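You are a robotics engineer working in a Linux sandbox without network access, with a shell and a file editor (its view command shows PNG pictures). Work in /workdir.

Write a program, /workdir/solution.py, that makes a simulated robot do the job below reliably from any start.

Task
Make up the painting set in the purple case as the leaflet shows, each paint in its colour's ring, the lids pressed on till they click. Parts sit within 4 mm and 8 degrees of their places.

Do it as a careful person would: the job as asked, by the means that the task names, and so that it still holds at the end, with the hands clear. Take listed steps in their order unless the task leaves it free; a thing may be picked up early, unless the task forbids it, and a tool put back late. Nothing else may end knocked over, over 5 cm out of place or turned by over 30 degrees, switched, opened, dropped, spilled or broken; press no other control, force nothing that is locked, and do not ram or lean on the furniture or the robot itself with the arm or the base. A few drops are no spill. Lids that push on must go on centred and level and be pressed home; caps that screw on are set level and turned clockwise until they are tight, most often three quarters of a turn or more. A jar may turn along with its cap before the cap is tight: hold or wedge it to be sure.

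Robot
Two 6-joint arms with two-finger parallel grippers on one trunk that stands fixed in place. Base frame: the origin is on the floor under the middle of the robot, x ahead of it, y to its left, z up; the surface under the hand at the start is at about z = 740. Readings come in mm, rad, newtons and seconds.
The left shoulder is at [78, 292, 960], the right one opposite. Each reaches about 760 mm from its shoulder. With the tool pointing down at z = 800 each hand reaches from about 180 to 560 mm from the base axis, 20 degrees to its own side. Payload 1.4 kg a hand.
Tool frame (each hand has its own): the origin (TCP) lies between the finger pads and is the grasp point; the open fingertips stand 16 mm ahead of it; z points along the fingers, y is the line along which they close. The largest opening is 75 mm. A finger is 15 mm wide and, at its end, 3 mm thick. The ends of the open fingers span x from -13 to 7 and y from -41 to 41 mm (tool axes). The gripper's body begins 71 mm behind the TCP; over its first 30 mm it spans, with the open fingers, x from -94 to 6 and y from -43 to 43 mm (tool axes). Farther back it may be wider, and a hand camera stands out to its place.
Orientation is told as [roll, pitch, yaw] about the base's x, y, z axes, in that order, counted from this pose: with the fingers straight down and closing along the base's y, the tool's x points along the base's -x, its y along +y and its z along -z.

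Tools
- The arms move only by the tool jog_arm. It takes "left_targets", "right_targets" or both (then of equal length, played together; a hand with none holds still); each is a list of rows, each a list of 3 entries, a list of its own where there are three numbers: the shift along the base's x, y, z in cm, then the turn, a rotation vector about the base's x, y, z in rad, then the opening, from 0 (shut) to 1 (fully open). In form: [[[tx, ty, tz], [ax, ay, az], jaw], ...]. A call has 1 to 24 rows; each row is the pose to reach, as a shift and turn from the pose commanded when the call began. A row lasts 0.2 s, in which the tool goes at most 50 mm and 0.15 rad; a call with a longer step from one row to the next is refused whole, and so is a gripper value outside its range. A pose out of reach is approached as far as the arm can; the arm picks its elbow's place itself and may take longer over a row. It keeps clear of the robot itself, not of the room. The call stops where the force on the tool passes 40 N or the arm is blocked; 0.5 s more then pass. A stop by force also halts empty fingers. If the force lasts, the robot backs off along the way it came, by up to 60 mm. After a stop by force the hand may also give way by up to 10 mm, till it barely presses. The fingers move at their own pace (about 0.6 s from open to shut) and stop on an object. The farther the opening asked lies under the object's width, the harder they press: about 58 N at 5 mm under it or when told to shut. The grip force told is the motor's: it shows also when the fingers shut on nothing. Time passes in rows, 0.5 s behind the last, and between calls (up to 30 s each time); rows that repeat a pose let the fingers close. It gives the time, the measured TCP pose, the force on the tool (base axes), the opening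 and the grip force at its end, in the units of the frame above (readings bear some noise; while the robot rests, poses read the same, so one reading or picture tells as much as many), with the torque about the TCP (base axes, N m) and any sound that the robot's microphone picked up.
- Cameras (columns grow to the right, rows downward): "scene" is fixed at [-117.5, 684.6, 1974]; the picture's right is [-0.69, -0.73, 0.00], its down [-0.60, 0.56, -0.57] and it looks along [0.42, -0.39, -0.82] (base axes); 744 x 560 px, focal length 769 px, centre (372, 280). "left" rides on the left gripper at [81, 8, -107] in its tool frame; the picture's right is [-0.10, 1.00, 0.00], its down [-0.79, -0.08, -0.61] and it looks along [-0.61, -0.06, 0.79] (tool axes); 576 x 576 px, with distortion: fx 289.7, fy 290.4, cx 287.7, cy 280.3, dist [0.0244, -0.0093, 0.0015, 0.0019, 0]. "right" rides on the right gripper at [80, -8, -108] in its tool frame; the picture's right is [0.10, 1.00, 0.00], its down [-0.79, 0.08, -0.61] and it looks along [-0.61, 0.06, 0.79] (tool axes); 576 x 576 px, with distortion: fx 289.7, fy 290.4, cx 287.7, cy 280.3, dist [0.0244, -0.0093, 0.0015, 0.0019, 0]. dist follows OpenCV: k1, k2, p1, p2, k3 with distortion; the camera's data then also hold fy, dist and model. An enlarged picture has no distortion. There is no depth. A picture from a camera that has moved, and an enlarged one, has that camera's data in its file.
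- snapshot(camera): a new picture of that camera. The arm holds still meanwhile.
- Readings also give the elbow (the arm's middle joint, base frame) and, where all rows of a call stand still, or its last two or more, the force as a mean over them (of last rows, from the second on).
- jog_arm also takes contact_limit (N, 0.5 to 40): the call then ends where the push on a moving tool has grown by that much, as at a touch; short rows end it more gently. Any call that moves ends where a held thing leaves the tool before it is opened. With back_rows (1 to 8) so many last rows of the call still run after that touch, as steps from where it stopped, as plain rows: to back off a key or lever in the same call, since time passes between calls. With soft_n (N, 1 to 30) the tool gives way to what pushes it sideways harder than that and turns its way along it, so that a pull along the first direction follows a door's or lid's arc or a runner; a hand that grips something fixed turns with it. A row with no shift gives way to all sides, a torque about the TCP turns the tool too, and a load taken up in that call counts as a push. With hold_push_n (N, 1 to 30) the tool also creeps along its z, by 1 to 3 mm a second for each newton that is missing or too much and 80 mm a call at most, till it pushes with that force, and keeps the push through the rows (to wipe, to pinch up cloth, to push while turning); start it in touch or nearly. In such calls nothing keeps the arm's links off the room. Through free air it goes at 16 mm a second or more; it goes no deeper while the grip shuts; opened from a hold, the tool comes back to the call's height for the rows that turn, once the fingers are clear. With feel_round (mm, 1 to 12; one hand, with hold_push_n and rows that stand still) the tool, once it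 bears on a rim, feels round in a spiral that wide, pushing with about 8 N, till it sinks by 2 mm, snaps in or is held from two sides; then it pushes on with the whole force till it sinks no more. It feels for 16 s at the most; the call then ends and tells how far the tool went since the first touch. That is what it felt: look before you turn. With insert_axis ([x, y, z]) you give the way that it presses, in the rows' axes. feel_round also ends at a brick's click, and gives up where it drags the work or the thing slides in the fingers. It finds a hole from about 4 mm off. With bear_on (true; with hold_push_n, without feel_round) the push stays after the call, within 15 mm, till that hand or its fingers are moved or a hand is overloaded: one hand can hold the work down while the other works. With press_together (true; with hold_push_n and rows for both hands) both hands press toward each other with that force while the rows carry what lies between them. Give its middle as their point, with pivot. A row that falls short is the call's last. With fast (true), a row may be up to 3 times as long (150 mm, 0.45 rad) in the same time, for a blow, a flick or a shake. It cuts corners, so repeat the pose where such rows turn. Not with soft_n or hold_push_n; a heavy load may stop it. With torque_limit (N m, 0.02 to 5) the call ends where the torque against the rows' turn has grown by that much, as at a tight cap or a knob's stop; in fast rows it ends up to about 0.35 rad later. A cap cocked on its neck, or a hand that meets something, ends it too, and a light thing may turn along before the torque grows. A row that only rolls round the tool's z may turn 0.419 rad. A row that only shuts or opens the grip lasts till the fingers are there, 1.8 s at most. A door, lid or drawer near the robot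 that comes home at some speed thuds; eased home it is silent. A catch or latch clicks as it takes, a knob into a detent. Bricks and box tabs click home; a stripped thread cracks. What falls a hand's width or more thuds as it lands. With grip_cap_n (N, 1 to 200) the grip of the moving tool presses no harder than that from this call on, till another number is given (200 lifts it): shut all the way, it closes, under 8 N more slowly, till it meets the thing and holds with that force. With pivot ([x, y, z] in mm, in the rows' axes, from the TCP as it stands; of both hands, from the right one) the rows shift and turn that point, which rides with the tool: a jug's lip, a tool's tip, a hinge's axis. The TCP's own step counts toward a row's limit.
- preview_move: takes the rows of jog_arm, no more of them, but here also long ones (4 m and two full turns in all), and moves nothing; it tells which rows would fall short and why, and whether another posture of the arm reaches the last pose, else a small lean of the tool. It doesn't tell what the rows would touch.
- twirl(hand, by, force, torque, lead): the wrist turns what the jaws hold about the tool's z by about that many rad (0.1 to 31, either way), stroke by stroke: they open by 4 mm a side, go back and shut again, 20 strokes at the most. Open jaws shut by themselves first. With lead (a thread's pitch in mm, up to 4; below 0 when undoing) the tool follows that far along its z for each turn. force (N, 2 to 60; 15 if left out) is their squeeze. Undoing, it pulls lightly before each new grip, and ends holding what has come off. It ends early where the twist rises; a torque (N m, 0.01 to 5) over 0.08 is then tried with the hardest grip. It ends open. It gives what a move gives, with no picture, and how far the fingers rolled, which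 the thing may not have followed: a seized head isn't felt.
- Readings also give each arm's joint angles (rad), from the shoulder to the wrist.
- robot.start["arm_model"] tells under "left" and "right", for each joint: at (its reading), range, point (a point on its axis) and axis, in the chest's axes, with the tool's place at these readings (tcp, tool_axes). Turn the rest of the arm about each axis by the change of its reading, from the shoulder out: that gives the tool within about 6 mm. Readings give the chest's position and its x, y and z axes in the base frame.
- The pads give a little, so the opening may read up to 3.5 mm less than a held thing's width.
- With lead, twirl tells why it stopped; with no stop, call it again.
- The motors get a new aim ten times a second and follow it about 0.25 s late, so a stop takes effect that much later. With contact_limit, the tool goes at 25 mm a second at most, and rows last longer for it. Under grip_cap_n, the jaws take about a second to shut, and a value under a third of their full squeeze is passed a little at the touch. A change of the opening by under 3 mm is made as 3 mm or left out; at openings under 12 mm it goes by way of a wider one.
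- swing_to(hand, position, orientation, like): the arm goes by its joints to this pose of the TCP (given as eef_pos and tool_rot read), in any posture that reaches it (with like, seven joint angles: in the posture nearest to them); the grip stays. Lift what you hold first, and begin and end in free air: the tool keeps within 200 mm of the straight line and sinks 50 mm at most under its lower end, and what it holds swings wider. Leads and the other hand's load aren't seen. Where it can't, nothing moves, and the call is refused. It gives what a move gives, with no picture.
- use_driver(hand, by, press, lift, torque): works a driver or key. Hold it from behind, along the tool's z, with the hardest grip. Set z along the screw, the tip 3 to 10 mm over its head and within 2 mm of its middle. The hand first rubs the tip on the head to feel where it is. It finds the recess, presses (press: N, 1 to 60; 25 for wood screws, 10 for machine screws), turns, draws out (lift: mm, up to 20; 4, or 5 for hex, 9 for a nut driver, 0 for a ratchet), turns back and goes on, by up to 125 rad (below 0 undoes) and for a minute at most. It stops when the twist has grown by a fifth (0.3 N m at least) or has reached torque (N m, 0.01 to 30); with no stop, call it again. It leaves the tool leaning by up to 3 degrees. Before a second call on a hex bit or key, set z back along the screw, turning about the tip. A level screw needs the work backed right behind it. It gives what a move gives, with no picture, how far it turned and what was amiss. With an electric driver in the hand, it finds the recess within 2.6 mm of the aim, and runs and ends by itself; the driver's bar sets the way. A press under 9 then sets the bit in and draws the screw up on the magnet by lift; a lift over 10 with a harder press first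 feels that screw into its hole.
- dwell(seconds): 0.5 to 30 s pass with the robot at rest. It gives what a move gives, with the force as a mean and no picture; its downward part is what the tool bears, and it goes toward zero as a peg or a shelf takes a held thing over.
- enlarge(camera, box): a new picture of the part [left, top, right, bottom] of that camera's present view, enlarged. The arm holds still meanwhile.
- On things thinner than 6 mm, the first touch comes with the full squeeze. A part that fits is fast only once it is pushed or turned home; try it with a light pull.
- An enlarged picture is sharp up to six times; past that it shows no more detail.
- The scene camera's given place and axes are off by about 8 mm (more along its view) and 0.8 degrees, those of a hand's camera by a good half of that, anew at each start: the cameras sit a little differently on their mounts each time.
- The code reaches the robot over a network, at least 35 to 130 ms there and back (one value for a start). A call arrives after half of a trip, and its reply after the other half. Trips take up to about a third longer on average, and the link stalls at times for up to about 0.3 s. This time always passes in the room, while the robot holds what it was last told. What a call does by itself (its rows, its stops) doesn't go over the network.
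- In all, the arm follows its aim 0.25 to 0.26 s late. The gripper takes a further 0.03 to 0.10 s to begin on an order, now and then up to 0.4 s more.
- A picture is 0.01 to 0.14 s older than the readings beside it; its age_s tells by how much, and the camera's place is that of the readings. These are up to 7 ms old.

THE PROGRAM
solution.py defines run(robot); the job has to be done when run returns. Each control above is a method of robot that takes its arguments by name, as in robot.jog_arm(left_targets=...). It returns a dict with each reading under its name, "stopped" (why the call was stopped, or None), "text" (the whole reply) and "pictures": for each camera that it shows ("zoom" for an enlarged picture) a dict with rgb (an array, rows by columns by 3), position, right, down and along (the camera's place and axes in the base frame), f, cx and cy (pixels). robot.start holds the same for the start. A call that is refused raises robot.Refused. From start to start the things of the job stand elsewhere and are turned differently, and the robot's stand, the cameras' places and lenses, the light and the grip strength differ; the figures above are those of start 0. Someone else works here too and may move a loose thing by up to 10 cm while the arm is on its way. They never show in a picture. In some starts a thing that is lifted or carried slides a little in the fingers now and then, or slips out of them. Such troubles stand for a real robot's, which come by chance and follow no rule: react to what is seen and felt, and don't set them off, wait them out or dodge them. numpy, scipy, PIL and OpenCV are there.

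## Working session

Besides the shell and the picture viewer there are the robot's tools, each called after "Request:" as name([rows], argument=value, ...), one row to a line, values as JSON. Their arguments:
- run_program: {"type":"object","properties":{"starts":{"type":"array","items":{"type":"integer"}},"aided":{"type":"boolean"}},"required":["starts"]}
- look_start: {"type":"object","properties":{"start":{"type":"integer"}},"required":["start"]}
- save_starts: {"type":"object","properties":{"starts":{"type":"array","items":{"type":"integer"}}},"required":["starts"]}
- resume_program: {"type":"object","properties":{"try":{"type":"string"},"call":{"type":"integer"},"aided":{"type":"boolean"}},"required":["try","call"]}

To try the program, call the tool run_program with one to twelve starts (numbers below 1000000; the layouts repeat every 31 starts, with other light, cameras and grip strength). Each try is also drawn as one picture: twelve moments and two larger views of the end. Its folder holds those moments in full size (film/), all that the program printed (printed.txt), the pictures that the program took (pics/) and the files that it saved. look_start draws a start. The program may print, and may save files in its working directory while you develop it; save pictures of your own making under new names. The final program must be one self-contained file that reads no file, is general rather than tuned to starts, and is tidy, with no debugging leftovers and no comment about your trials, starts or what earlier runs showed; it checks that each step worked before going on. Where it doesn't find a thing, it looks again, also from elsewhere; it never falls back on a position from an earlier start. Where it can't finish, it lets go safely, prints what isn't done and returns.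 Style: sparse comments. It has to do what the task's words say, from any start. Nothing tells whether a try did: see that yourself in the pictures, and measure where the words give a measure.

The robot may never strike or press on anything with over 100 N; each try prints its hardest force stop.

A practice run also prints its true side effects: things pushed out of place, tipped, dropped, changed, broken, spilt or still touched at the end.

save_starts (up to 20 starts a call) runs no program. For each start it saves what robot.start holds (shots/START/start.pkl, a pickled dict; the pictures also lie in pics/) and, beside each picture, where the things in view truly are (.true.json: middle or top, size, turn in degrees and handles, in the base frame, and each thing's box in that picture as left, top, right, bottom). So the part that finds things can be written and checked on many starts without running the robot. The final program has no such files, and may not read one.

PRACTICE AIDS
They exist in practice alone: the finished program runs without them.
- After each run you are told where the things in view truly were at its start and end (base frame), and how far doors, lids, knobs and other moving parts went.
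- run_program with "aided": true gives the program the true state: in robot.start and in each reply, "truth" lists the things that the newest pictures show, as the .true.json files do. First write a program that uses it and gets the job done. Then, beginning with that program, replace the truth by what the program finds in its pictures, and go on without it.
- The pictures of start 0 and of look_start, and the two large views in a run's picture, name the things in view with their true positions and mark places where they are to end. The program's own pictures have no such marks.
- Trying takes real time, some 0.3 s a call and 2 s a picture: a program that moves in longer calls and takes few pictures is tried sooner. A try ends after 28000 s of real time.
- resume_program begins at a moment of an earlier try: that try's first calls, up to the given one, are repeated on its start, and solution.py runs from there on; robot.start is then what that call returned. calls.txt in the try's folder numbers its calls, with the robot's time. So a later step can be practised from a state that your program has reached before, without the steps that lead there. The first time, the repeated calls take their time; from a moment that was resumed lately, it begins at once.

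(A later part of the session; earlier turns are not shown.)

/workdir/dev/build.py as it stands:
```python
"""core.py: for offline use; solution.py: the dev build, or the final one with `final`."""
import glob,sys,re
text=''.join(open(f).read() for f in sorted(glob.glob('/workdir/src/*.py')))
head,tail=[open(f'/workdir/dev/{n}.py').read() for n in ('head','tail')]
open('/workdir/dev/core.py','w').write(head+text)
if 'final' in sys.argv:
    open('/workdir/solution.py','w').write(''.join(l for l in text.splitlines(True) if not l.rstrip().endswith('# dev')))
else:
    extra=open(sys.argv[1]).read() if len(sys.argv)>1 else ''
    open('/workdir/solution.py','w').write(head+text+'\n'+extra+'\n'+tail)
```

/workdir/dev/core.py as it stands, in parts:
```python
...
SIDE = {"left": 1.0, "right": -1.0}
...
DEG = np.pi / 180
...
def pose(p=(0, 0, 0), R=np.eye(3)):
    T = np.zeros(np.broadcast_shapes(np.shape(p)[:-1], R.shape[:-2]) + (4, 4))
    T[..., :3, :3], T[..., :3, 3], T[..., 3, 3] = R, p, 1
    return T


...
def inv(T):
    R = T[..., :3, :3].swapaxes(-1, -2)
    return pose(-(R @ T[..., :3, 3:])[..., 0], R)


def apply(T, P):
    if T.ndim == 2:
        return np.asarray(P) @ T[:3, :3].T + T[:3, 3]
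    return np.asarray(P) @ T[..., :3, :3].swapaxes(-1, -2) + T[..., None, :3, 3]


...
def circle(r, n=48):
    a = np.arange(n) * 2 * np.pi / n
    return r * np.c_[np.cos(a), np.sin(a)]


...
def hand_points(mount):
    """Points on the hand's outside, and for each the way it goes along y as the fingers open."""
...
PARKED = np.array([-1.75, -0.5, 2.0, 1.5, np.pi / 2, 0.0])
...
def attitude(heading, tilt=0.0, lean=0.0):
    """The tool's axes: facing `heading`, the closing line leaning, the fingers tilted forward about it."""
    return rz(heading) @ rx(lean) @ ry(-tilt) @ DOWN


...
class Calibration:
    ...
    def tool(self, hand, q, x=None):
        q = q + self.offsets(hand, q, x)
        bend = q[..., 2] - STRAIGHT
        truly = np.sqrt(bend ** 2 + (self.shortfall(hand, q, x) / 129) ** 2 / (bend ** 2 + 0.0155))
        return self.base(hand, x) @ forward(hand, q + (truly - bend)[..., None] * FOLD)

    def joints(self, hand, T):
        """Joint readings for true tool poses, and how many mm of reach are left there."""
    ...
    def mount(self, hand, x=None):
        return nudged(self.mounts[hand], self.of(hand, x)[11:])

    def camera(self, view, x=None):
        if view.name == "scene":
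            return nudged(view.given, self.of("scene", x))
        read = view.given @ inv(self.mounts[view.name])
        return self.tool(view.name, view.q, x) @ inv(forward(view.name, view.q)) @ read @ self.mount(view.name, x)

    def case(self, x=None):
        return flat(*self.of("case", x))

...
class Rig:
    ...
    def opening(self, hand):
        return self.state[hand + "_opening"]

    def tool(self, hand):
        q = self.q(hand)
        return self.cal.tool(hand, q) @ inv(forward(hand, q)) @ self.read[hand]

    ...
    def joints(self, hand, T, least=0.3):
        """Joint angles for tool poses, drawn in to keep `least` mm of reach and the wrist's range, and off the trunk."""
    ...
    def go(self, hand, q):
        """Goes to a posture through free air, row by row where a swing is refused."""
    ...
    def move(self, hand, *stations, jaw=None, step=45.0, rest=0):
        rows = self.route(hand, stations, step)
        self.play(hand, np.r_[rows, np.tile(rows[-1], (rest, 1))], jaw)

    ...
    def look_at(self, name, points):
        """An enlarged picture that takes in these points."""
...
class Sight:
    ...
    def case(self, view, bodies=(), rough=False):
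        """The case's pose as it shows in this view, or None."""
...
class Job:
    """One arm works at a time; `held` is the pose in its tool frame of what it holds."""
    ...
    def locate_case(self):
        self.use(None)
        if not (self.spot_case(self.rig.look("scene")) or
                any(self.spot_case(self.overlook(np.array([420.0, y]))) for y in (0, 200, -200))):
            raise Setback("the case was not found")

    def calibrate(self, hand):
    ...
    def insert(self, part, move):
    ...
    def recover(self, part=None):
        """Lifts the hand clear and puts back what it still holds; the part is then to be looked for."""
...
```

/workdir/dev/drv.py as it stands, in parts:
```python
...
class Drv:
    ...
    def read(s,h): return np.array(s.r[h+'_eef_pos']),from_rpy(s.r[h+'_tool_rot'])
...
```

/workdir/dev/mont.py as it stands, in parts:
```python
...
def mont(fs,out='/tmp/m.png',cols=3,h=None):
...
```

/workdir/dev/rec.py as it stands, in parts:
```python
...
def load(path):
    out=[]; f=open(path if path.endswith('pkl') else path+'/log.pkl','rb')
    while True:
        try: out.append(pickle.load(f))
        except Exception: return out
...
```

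```bash
cd /workdir && cat > dev/x_shape.py <<'E'
import pickle
def _run(self):
    self.recover()
    for hand in SIDE: self.rig.go(hand, PARKED)
    self.hand=None
    self.locate_case()
    for hand in ("right","left"): self.calibrate(hand)
    print('case',self.cal.case()[:3,3])
    rig=self.rig; out=[]
    a=np.array([0.42,-0.39,-0.82])
    def shot(name):
        T=rig.tool("left"); v=rig.look_at(name,apply(T,[[x,y,z] for x in (-120,110) for y in (-70,70) for z in (-150,30)]))
        out.append((v.rgb,v.f,v.centre,inv(T)@self.cal.camera(v),rig.opening("left"),self.cal.mount("left")))
    for jaw in (75,40):
        rig.move("left",pose((440,120,900),attitude(0,0)),jaw=jaw,rest=4)
        if jaw==75:
            rig.go("right",self.cal.joints("right",pose((440,-60,880),attitude(80*DEG,50*DEG)))[0])
        shot("right")
    rig.move("left",pose((440,160,900),attitude(-90*DEG,0)),jaw=60,rest=4); shot("right")
    rig.move("left",pose((440,160,900),attitude(-45*DEG,0)),jaw=60,rest=4); shot("right")
    rig.move("left",pose((440,160,900),attitude(70*DEG,0)),jaw=60,rest=4); shot("right")
    rig.move("left",pose((440,160,900),attitude(-90*DEG,-36*DEG)),jaw=60,rest=4); shot("right")
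    pickle.dump(out,open('shape.pkl','wb'))
Job.run=_run
E
python3 dev/build.py dev/x_shape.py
```

```text
(no output)
```

Request:
run_program(starts=[57], aided=true)

```text
start 57: the program ran to its end; ended at 89 s after 43 calls; force stops 0; side effects: none; picture: runs/038_start57/film.png
truly, at the start (base frame, mm): painting set case middle [369.0, -75.0, 749.0], turned -90.0 degrees; chunky plaster star middle [214.0, 33.0, 749.0], turned -19.0 degrees; chunky plaster butterfly middle [452.0, 213.0, 752.0], turned 29.0 degrees; chunky plaster daisy middle [190.0, 135.0, 749.0], turned -163.0 degrees; chunky plaster frog middle [438.0, 396.0, 749.0], turned 110.0 degrees; chunky plaster heart middle [553.0, 121.0, 749.0], turned 101.0 degrees; chunky plaster paw middle [269.0, 140.0, 749.0], turned 94.0 degrees; red paint pot middle [332.0, -403.0, 755.0], turned 107.0 degrees; yellow paint pot middle [481.0, -336.0, 755.0], turned 88.0 degrees; green paint pot middle [244.0, -377.0, 755.0], turned 150.0 degrees; blue paint pot middle [493.0, -430.0, 755.0], turned 162.0 degrees; pink paint pot middle [340.0, -312.0, 755.0], turned -59.0 degrees; chunky paint brush middle [218.0, 287.0, 757.0], turned 173.0 degrees; chunky paint brush middle [261.0, 281.0, 757.0], turned 173.0 degrees; paint pot lid middle [442.0, -550.0, 746.0], turned -115.0 degrees; paint pot lid middle [535.0, -248.0, 746.0], turned 34.0 degrees
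truly, at the end (base frame, mm): painting set case middle [369.0, -75.0, 749.0], turned -90.0 degrees; chunky plaster star middle [214.0, 33.0, 749.0], turned -19.0 degrees; chunky plaster butterfly middle [452.0, 213.0, 752.0], turned 29.0 degrees; chunky plaster daisy middle [190.0, 135.0, 749.0], turned -163.0 degrees; chunky plaster frog middle [438.0, 396.0, 749.0], turned 110.0 degrees; chunky plaster heart middle [553.0, 121.0, 749.0], turned 101.0 degrees; chunky plaster paw middle [269.0, 140.0, 749.0], turned 94.0 degrees; red paint pot middle [332.0, -403.0, 755.0], turned 107.0 degrees; yellow paint pot middle [481.0, -336.0, 755.0], turned 88.0 degrees; green paint pot middle [244.0, -377.0, 755.0], turned 150.0 degrees; blue paint pot middle [493.0, -430.0, 755.0], turned 162.0 degrees; pink paint pot middle [340.0, -312.0, 755.0], turned -59.0 degrees; chunky paint brush middle [218.0, 287.0, 757.0], turned 173.0 degrees; chunky paint brush middle [261.0, 281.0, 757.0], turned 173.0 degrees; paint pot lid middle [442.0, -550.0, 746.0], turned -115.0 degrees; paint pot lid middle [535.0, -248.0, 746.0], turned 34.0 degrees
case [367.9 -76.4 740. ]
[43] clock 89.10
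```

```bash
cd /workdir && cat > dev/sh.py <<'E'
import sys,pickle; sys.path.insert(0,'dev')
from rp import *
ims=[]
for rgb,f,c,eye,op,mount in pickle.load(open('runs/038_start57/shape.pkl','rb')):
    im=rgb.copy(); P,s=hand_points(mount); P=P+s[:,None]*[0,op/2,0]
    v=(P-eye[:3,3])@eye[:3,:3]; u=f*v[:,:2]/v[:,2:]+c
    if len(sys.argv)<2:
      for p,k in zip(u,s): cv2.circle(im,tuple((p*16).round().astype(int)),24,(255,0,0) if k>0 else (0,255,0) if k<0 else (0,100,255),-1,cv2.LINE_AA,4)
    ims.append(im); print(eye[:3,3],op)
mont(ims,cols=3)
E
python3 dev/sh.py
```

```text
[  14.3 -311.    13.6] 75.0
[  15.  -310.8   13.5] 40.0
[-352.7  -18.2    7.9] 60.0
[-238.4 -257.9   13.2] 60.0
[ 335.7 -106.4    9. ] 60.0
[-294.6  -17.7 -191.8] 60.0
```

View /tmp/m.png

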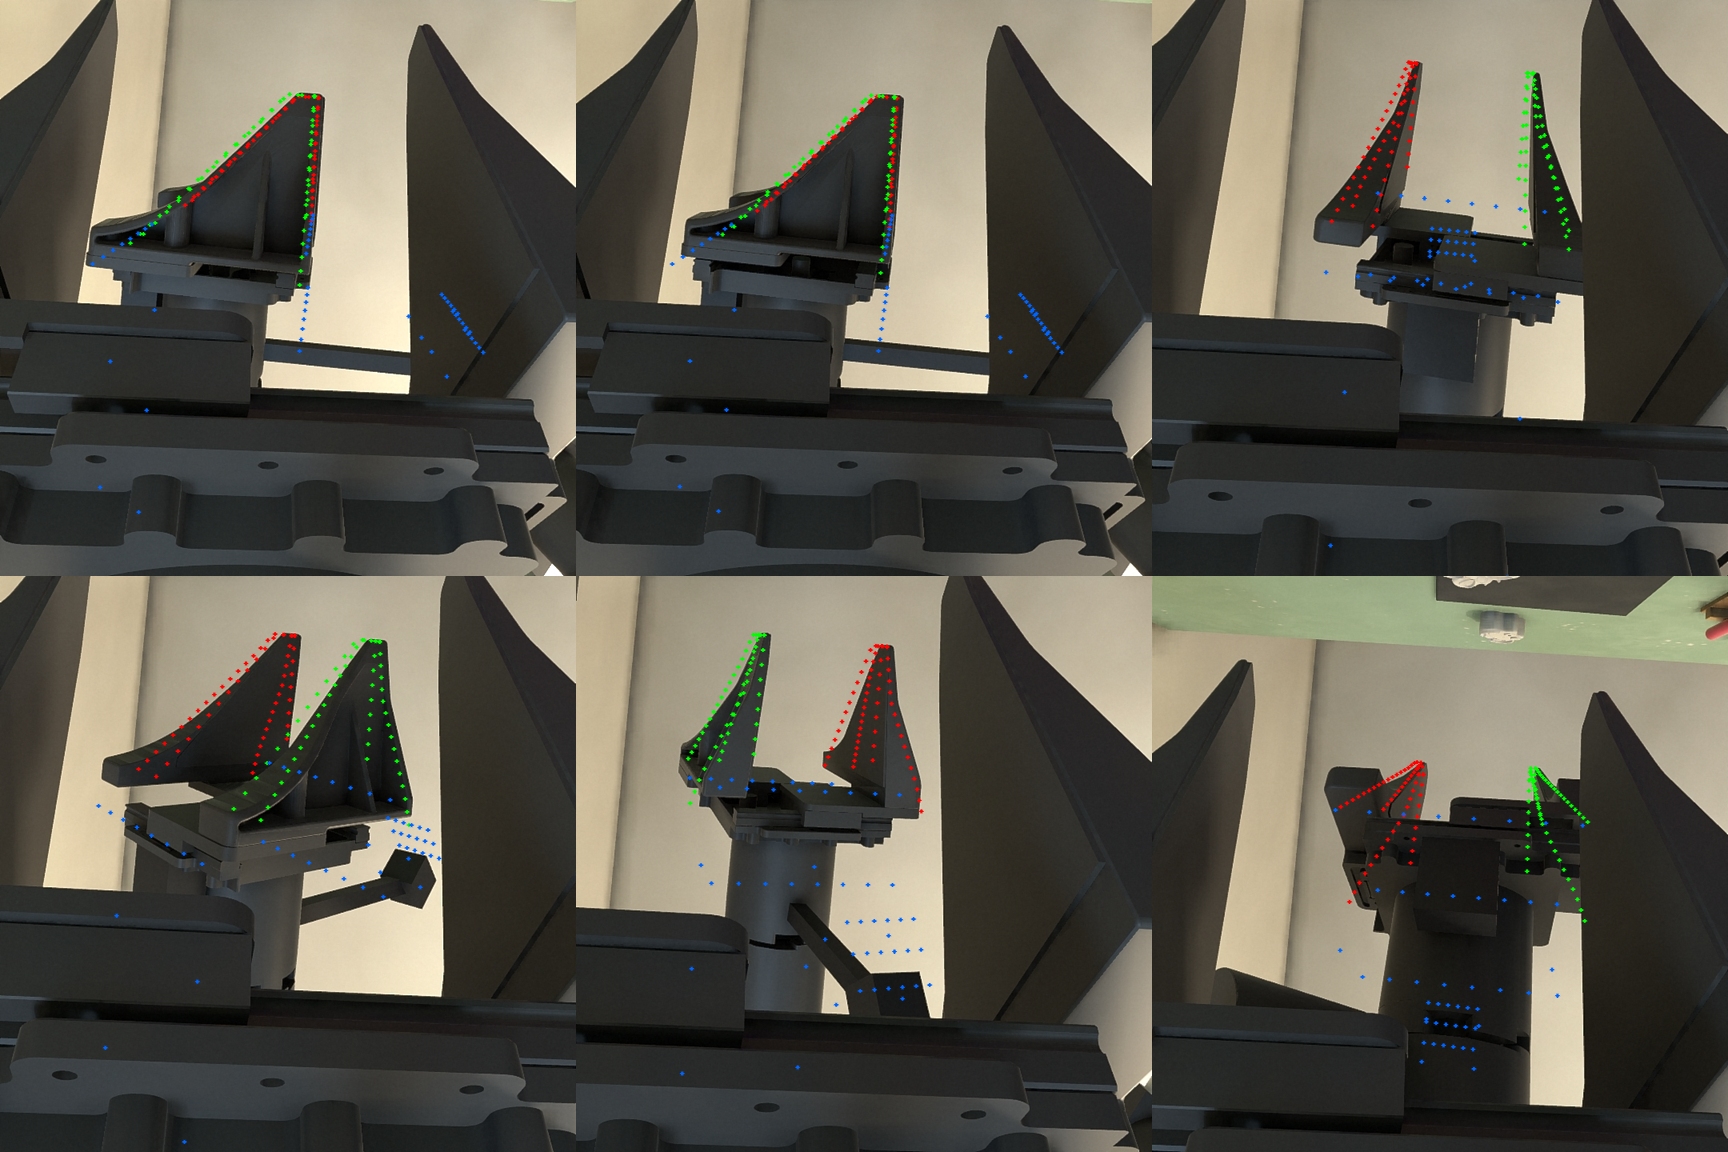

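```bash
cd /workdir && cat > dev/sh2.py <<'E'
import sys,pickle; sys.path.insert(0,'dev')
from rp import *
D=pickle.load(open('runs/038_start57/shape.pkl','rb'))
def on(k,u,axis,val):
    rgb,f,c,eye,op,_=D[k]; d=eye[:3,:3]@np.r_[(np.array(u)-c)/f,1]; return eye[:3,3]+d*(val-eye[axis,3])/d[axis]
for u in ((92,228),(88,255),(125,222),(160,208),(190,190),(240,147),(298,95),(323,96),(310,280)):
    print(u,on(0,u,1,-38.5),on(0,u,1,-60))
for u in ((1316-1152,214),(1316-1152,240),(1362-1152,218),(1362-1152,245)): print(u,on(2,u,0,-92))
ims=[cv2.resize((255*(D[k][0][a:a+280,b:b+280]/255.)**0.5).astype(np.uint8),None,fx=3,fy=3,interpolation=cv2.INTER_CUBIC) for k,a,b in((0,60,60),(3,30,80))]
mont(ims,cols=2)
E
python3 dev/sh2.py
```

```text
(92, 228) [-98.2 -38.5 -56. ] [-89.3 -60.  -50.5]
(88, 255) [-99.1 -38.5 -69.2] [-90.1 -60.  -62.7]
(125, 222) [-81.8 -38.5 -51.5] [-74.2 -60.  -46.4]
(160, 208) [-64.9 -38.5 -43.2] [-58.6 -60.  -38.7]
(190, 190) [-50.8 -38.5 -33.3] [-45.6 -60.  -29.6]
(240, 147) [-28.  -38.5 -10.8] [-24.6 -60.   -8.9]
(298, 95) [ -1.9 -38.5  16. ] [ -0.6 -60.   15.9]
(323, 96) [  9.9 -38.5  16.4] [ 10.3 -60.   16.2]
(310, 280) [  9.7 -38.5 -69.9] [ 10.  -60.  -63.3]
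(164, 214) [-92.   51.6 -49.5]
(164, 240) [-92.   50.6 -59.7]
(210, 218) [-92.   32.8 -48.9]
(210, 245) [-92.   31.9 -59.4]
```

View /tmp/m.png

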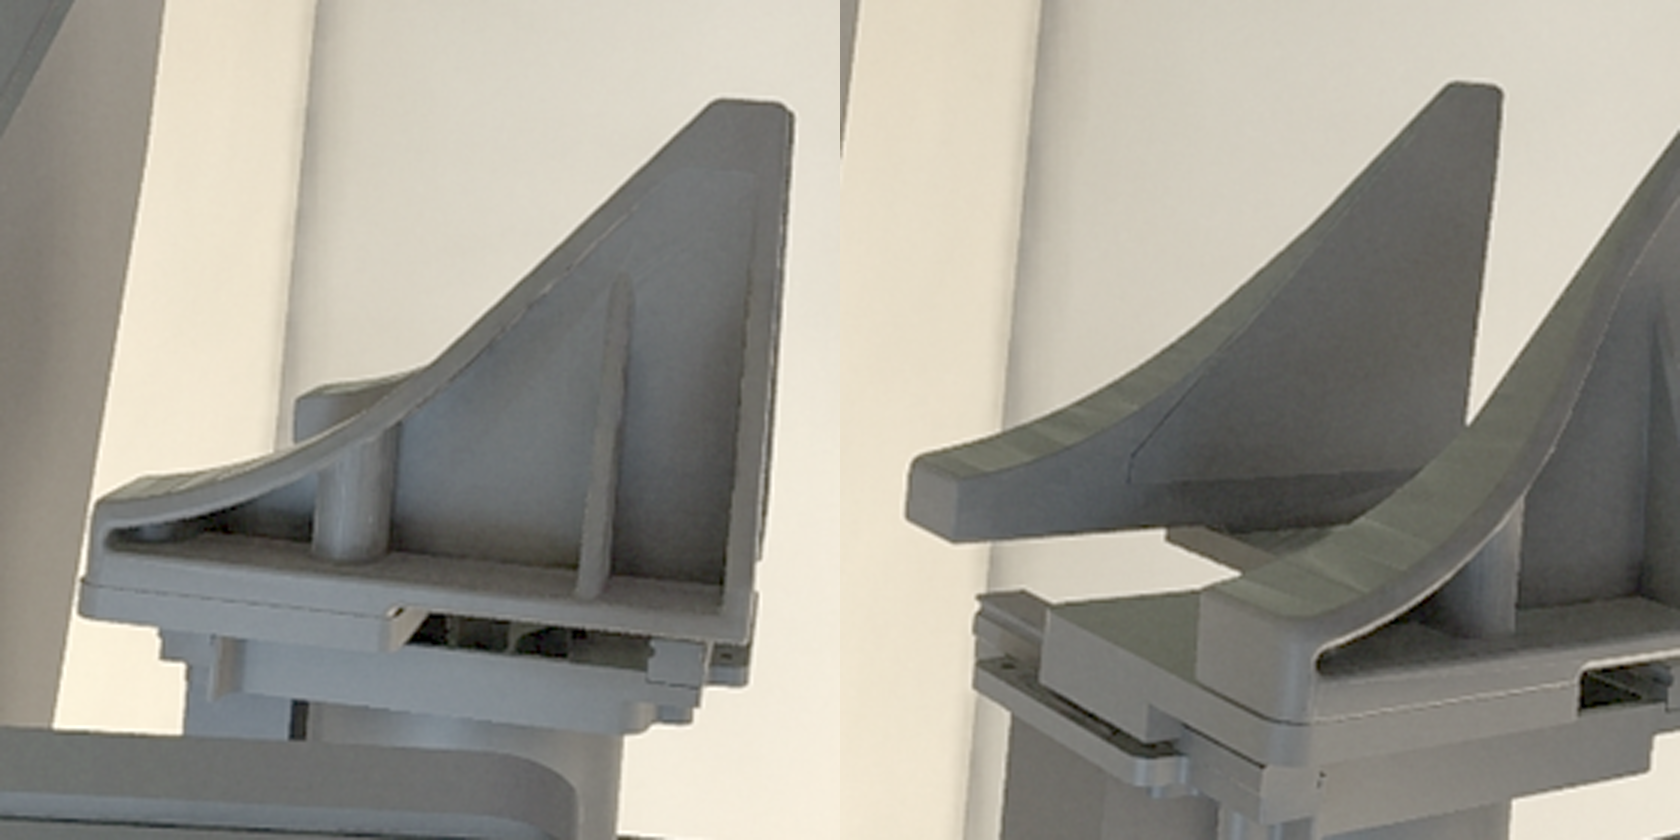

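```bash
cd /workdir && cat > dev/ar.py <<'E'
import sys,glob,re,numpy as np
for d in sorted(glob.glob('/workdir/runs/'+sys.argv[1]+'*')):
    L=open(d+'/notes.txt').read().split('\n'); seq=[]; name=None; n=0; cnt=[0,0,0,0]
    for l in L:
        if ' PLAN ' in l: name=' '.join(l.split()[2:])
        if ' around ' in l: seq.append(l)
        if ' gripped ' in l or 'SETBACK' in l or 'DRAG' in l:
            if seq: cnt[min(len(seq),3)]+=1
            if len(seq)>=3: print(d[-11:],name); print('\n'.join('    '+s for s in seq+[l]))
            seq=[]
    print(d[-11:],cnt)
E
python3 dev/ar.py 037; grep -h "blocked" runs/037_*/notes.txt | cut -c1-260
```

```text
037_start24 lid [ 586.4 -104.7] right 27.00 yellow 4.47
    [350] around [ 2.9 -0.1  1.9] -2.32 [-0.1 -0.3  0.1] miss [ 2.8 -0.1  2. ] [0.4 0.2 0.7]
    [352] around [-0.1 -0.2 -2.1] -0.06 [-0.2 -0.1 -0.1] miss [-0.  -0.4 -2. ] [2.7 0.  2.4]
    [354] around [0.3 0.6 2. ] 0.14 [ 0.1 -0.1  0.2] miss [0.2 0.2 1.3] [ 2.7 -0.3  0.7]
    [355] gripped 34.60 34.97 25.10
037_start24 [0, 19, 1, 1]
037_start39 [0, 17, 4, 0]
037_start43 [0, 19, 0, 0]
037_start52 [0, 15, 4, 0]
037_start57 paw [262.5 140.5] left 0.00 paw 0.02
    [76] around [ 0.5  0.2 -7.3] -0.13 [-0.2 -0.2 -0.1] miss [ 0.5  0.2 -7.3] [ 1.2 -0.5  1. ]
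    [78] around [ 0.7 -0.4 -7. ] -0.69 [-0.  -0.2  0. ] miss [ 0.7 -0.4 -7. ] [ 1.6 -0.3 -3.8]
    [80] around [-0.1  0.3 -6.8] 0.26 [-0.2 -0.5  0.2] miss [-0.1  0.3 -6.8] [ 2.1 -0.6 -8.6]
    [81] gripped 0.60 42.09 0.40
037_start57 [0, 16, 1, 1]
037_start59 red [188.1 88.4] left 36.00 red 3.48
    [200] around [-0.  -1.4 -5.9] -1.40 [-0.9 -0.2  0.2] miss [ 0.7 -0.7 -5.2] [ 0.8 -1.1  0.1]
    [202] around [-1.  -1.  -4.9] -1.34 [-1.1 -0.1  0.1] miss [-0.8 -1.3 -4.9] [ 1.4 -1.7 -4.1]
    [204] around [-2.  -0.8 -4.2] -1.53 [-1.3  0.1  0. ] miss [-1.4  0.  -4. ] [ 0.7 -2.7 -8. ]
    [205] gripped 29.20 29.98 22.40
037_start59 [0, 15, 7, 1]
037_start62 blue [675.3 3.9] right 49.00 blue 9.00
    [193] around [ 2.  -0.1  2.5] -1.07 [ 0.1 -0.3  0.1] miss [1.3 0.3 2.5] [-0.2  0.1 -0.5]
    [195] around [0.1 0.6 3.1] 0.47 [ 0.2 -0.5 -0.1] miss [0.7 0.6 3. ] [0.8 0.4 1.5]
    [197] around [-0.1  0.6 -0.4] 0.59 [ 0.2 -0.3  0.2] miss [-0.1  0.2 -0.4] [1.4 0.8 3.9]
    [198] gripped 28.80 29.97 22.30
037_start62 [0, 16, 3, 1]
037_start67 butterfly [678.2 5.8] right 49.00 butterfly 14.52
    [86] around [ 3.1  0.9 -0.5] -1.06 [ 0.1 -0.3 -0.1] miss [ 1.9  0.9 -1.3] [ 0.6 -0.   3.5]
    [88] around [1.5 0.9 2. ] -0.15 [ 0.3 -0.5  0.8] miss [1.1 0.4 2.4] [2.2 0.7 2.5]
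    [90] around [-0.8 -0.5 -2.6] 0.07 [ 0.2  0.1 -1.4] miss [ 0.2 -0.4 -2.3] [3.1 1.1 4.4]
    [91] gripped 51.70 52.88 26.60
037_start67 star [695.7 152.4] left 40.00 star 3.90
    [135] around [-2.9  2.4 -8.7] 1.70 [-0.   0.3 -0.3] miss [-2.2  1.6 -8.3] [ 1.6 -1.2  3.2]
    [137] around [ 2.5 -0.8  1.5] -0.31 [-0.2  0.   0.7] miss [ 1.4 -0.5  1. ] [-0.2  0.1 -1.6]
    [139] around [-1.  -0.3 -0.6] -0.53 [-0.  -0.3 -0.8] miss [-0.  -0.1 -0.6] [ 0.9 -0.3 -0.8]
    [140] gripped 41.60 42.32 26.60
037_start67 red [ 761.6 -311.1] right 55.00 None 15.50
    [292] around [2.5 0.  2.4] 0.45 [-0.  -0.5  0.2] miss [2.  0.4 2.5] [ 0.5 -0.5  1.3]
    [294] around [-1.7  0.4 -4.1] 0.10 [0.1 0.  0. ] miss [-1.6  0.3 -3.8] [ 2.2 -0.2  3.3]
    [296] around [ 0.8 -0.9  1.9] -0.79 [-0.1 -0.2  0.1] miss [ 0.7 -1.1  1.6] [0.9 0.1 0.2]
    [297] gripped 28.90 29.97 26.20
037_start67 [0, 23, 2, 3]
037_start69 red [ 736. -371.1] right 49.00 None 13.96
    [263] around [ 2.4 -1.2  3.2] -0.73 [ 0.  -0.6  0.1] miss [ 2.4 -0.4  3.2] [-0.2  0.8  0.3]
    [265] around [ 1.  -0.1 -2.6] 0.09 [ 0.2 -0.4 -0.2] miss [ 0.6 -0.6 -2.8] [1.8 0.5 2.9]
    [267] around [-1.4  0.1 -0.8] -0.16 [ 0. -0. -0.] miss [-1.7 -0.2 -0.8] [ 2.3 -0.   0.6]
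    [268] gripped 29.00 29.97 21.20
037_start69 [0, 14, 7, 1]
037_start72 [0, 17, 3, 0]
037_start75 daisy [628.2 480.9] left 34.00 daisy 1.19
    [84] around [0.8 1.5 4. ] 1.30 [-0.1 -0.4 -0.2] miss [0.9 2.  3.9] [ 0.3 -0.4 -0.7]
    [86] around [-0.6 -0.9 -3. ] -0.76 [-0.2 -0.2 -0.4] miss [-0.6 -1.  -3.2] [1.1 1.3 2.4]
    [88] around [ 0.4 -0.1  0.4] -0.18 [-0.  -0.3  0. ] miss [ 0.2 -0.2  0.7] [ 0.6  0.4 -0.1]
    [89] gripped 38.90 39.78 20.80
037_start75 [0, 16, 4, 1]
037_start78 red [ 570.3 -343.6] right 40.00 red 2.30
    [230] around [ 2.8 -0.5  0.1] -0.50 [-0.1 -0.3 -0. ] miss [ 2.1 -0.5  0.1] [-0.6  0.1  0.1]
    [232] around [ 1.8 -1.2  1.6] -1.21 [ 0.  -0.3  0. ] miss [2.  0.4 1.7] [ 1.1 -0.3  0.2]
    [234] around [-1.1  0.9 -0.9] 0.91 [ 0.1 -0.2 -0. ] miss [-1.3 -0.9 -0.7] [ 2.7 -0.   1.5]
    [235] gripped 28.90 29.96 21.40
037_start78 [0, 14, 4, 1]
stopped in row 11 (right hand): the arm was blocked; the commanded pose is now the measured one
stopped in row 11 (right hand): the arm was blocked; the commanded pose is now the measured one
stopped in row 11 (right hand): the arm was blocked; the commanded pose is now the measured one
stopped in row 11 (right hand): the arm was blocked; the commanded pose is now the measured one
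```

```bash
cd /workdir && grep -B6 -A6 "blocked" runs/037_start72/notes.txt | cut -c1-200 | head -80; grep -B4 -A3 "blocked" runs/037_start75/notes.txt | cut -c1-200; cat > dev/sn.py <<'E'
import sys,glob
for d in sorted(glob.glob('/workdir/runs/'+sys.argv[1]+'*')):
    L=open(d+'/notes.txt').read().split('\n'); k=0;m=0
    for i,l in enumerate(L):
        if ' around ' in l:
            k+=1; n=l.split()[0]; prev=[x for x in L[max(i-4,0):i] if x.startswith(n)]
            c=[x for x in prev if 'confirm' in x]
            if c:
                s,cr,sh=map(float,c[0].split()[-3:])
                if s+cr<=0.9: print(d[-11:],*prev,l,sep='\n   ')
E
python3 dev/sn.py 037
```

```text
[366] EDGE lid u [-0.8 -0.6] end [ 0.7  0.1 -8.3] [ 0.3 -0.4 -0.4]
[366] PRESS 22
[367] STOP 59.9]
chest axes: [[1.0, -0.0001, 0.0], [0.0001, 1.0, 0.0], [0.0, 0.0, 1.0]]
heard: snap
stops so far: 1
stopped in row 11 (right hand): the arm was blocked; the commanded pose is now the measured one
[368] SETBACK lid stopped in row 11 (right hand)
[370] case right 109 0.93 0.74
[370] seated lid [ 0.2 -0.   1.1] [ 0.2 -0.5 -0. ] 0.99 1.00 0.41
[370] PLAN lid [342.5 -54. ] right 55.00 red 19.51
[372] lying lid [-0.7 -0.3 -0.4] 739.62 0.92 0.92 1.00
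[373] lying lid [ 0.1  0.1 -0. ] 739.62 0.87 0.87 1.00
--
[381] confirm red [-0.  -0.1  0. ] [ 0.1  0.1 -0. ] 0.65 0.52 0.83
[382] EDGE lid u [-0.9 -0.4] end [-0.1  0.8 -7.8] [-0.5 -0.1 -0.2]
[382] PRESS 22
[383] STOP es: [[1.0, -0.0001, 0.0002], [0.0001, 1.0, 0.0001], [-0.0002, -0.0001, 1.0]]
heard: snap
stops so far: 2
stopped in row 11 (right hand): the arm was blocked; the commanded pose is now the measured one
[384] SETBACK lid stopped in row 11 (right hand)
[386] case right 80 0.93 1.07
[386] seated lid [-0.1 -0.2  0.2] [-0.  -0.4 -0. ] 0.54 1.00 0.94
[388] case right 224 0.99 0.52
[388] seated star [0.5 0.  0.1] [0.1 0.2 0.6] 0.98 1.00 1.00
[388] seated butterfly [0.9 0.1 0.2] [-0.4 -0.4  0.1] 0.98 1.00 1.00
[299] PRESS 22
[300] STOP hest axes: [[1.0, -0.0001, 0.0001], [0.0001, 1.0, 0.0], [-0.0001, 0.0, 1.0]]
heard: snap
stops so far: 1
stopped in row 11 (right hand): the arm was blocked; the commanded pose is now the measured one
[301] SETBACK lid stopped in row 11 (right hand)
[303] case right 82 0.78 1.98
[303] seated lid [0.8 0.3 1. ] [ 0.2 -0.4 -0. ] 0.99 1.00 1.00
037_start57
   [76] confirm paw [-1.4 -4.4 -0.4] [-0.  -0.  -0.9] 0.03 0.08 1.00
   [76] around [ 0.5  0.2 -7.3] -0.13 [-0.2 -0.2 -0.1] miss [ 0.5  0.2 -7.3] [ 1.2 -0.5  1. ]
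037_start57
   [78] confirm paw [-0.5 -0.7  0.5] [ 0.1 -0.  -0.7] 0.01 0.08 1.00
   [78] around [ 0.7 -0.4 -7. ] -0.69 [-0.  -0.2  0. ] miss [ 0.7 -0.4 -7. ] [ 1.6 -0.3 -3.8]
037_start57
   [80] confirm paw [ 0.9 -1.8  0.2] [-0.  -0.2  1. ] 0.03 0.07 1.00
   [80] around [-0.1  0.3 -6.8] 0.26 [-0.2 -0.5  0.2] miss [-0.1  0.3 -6.8] [ 2.1 -0.6 -8.6]
```

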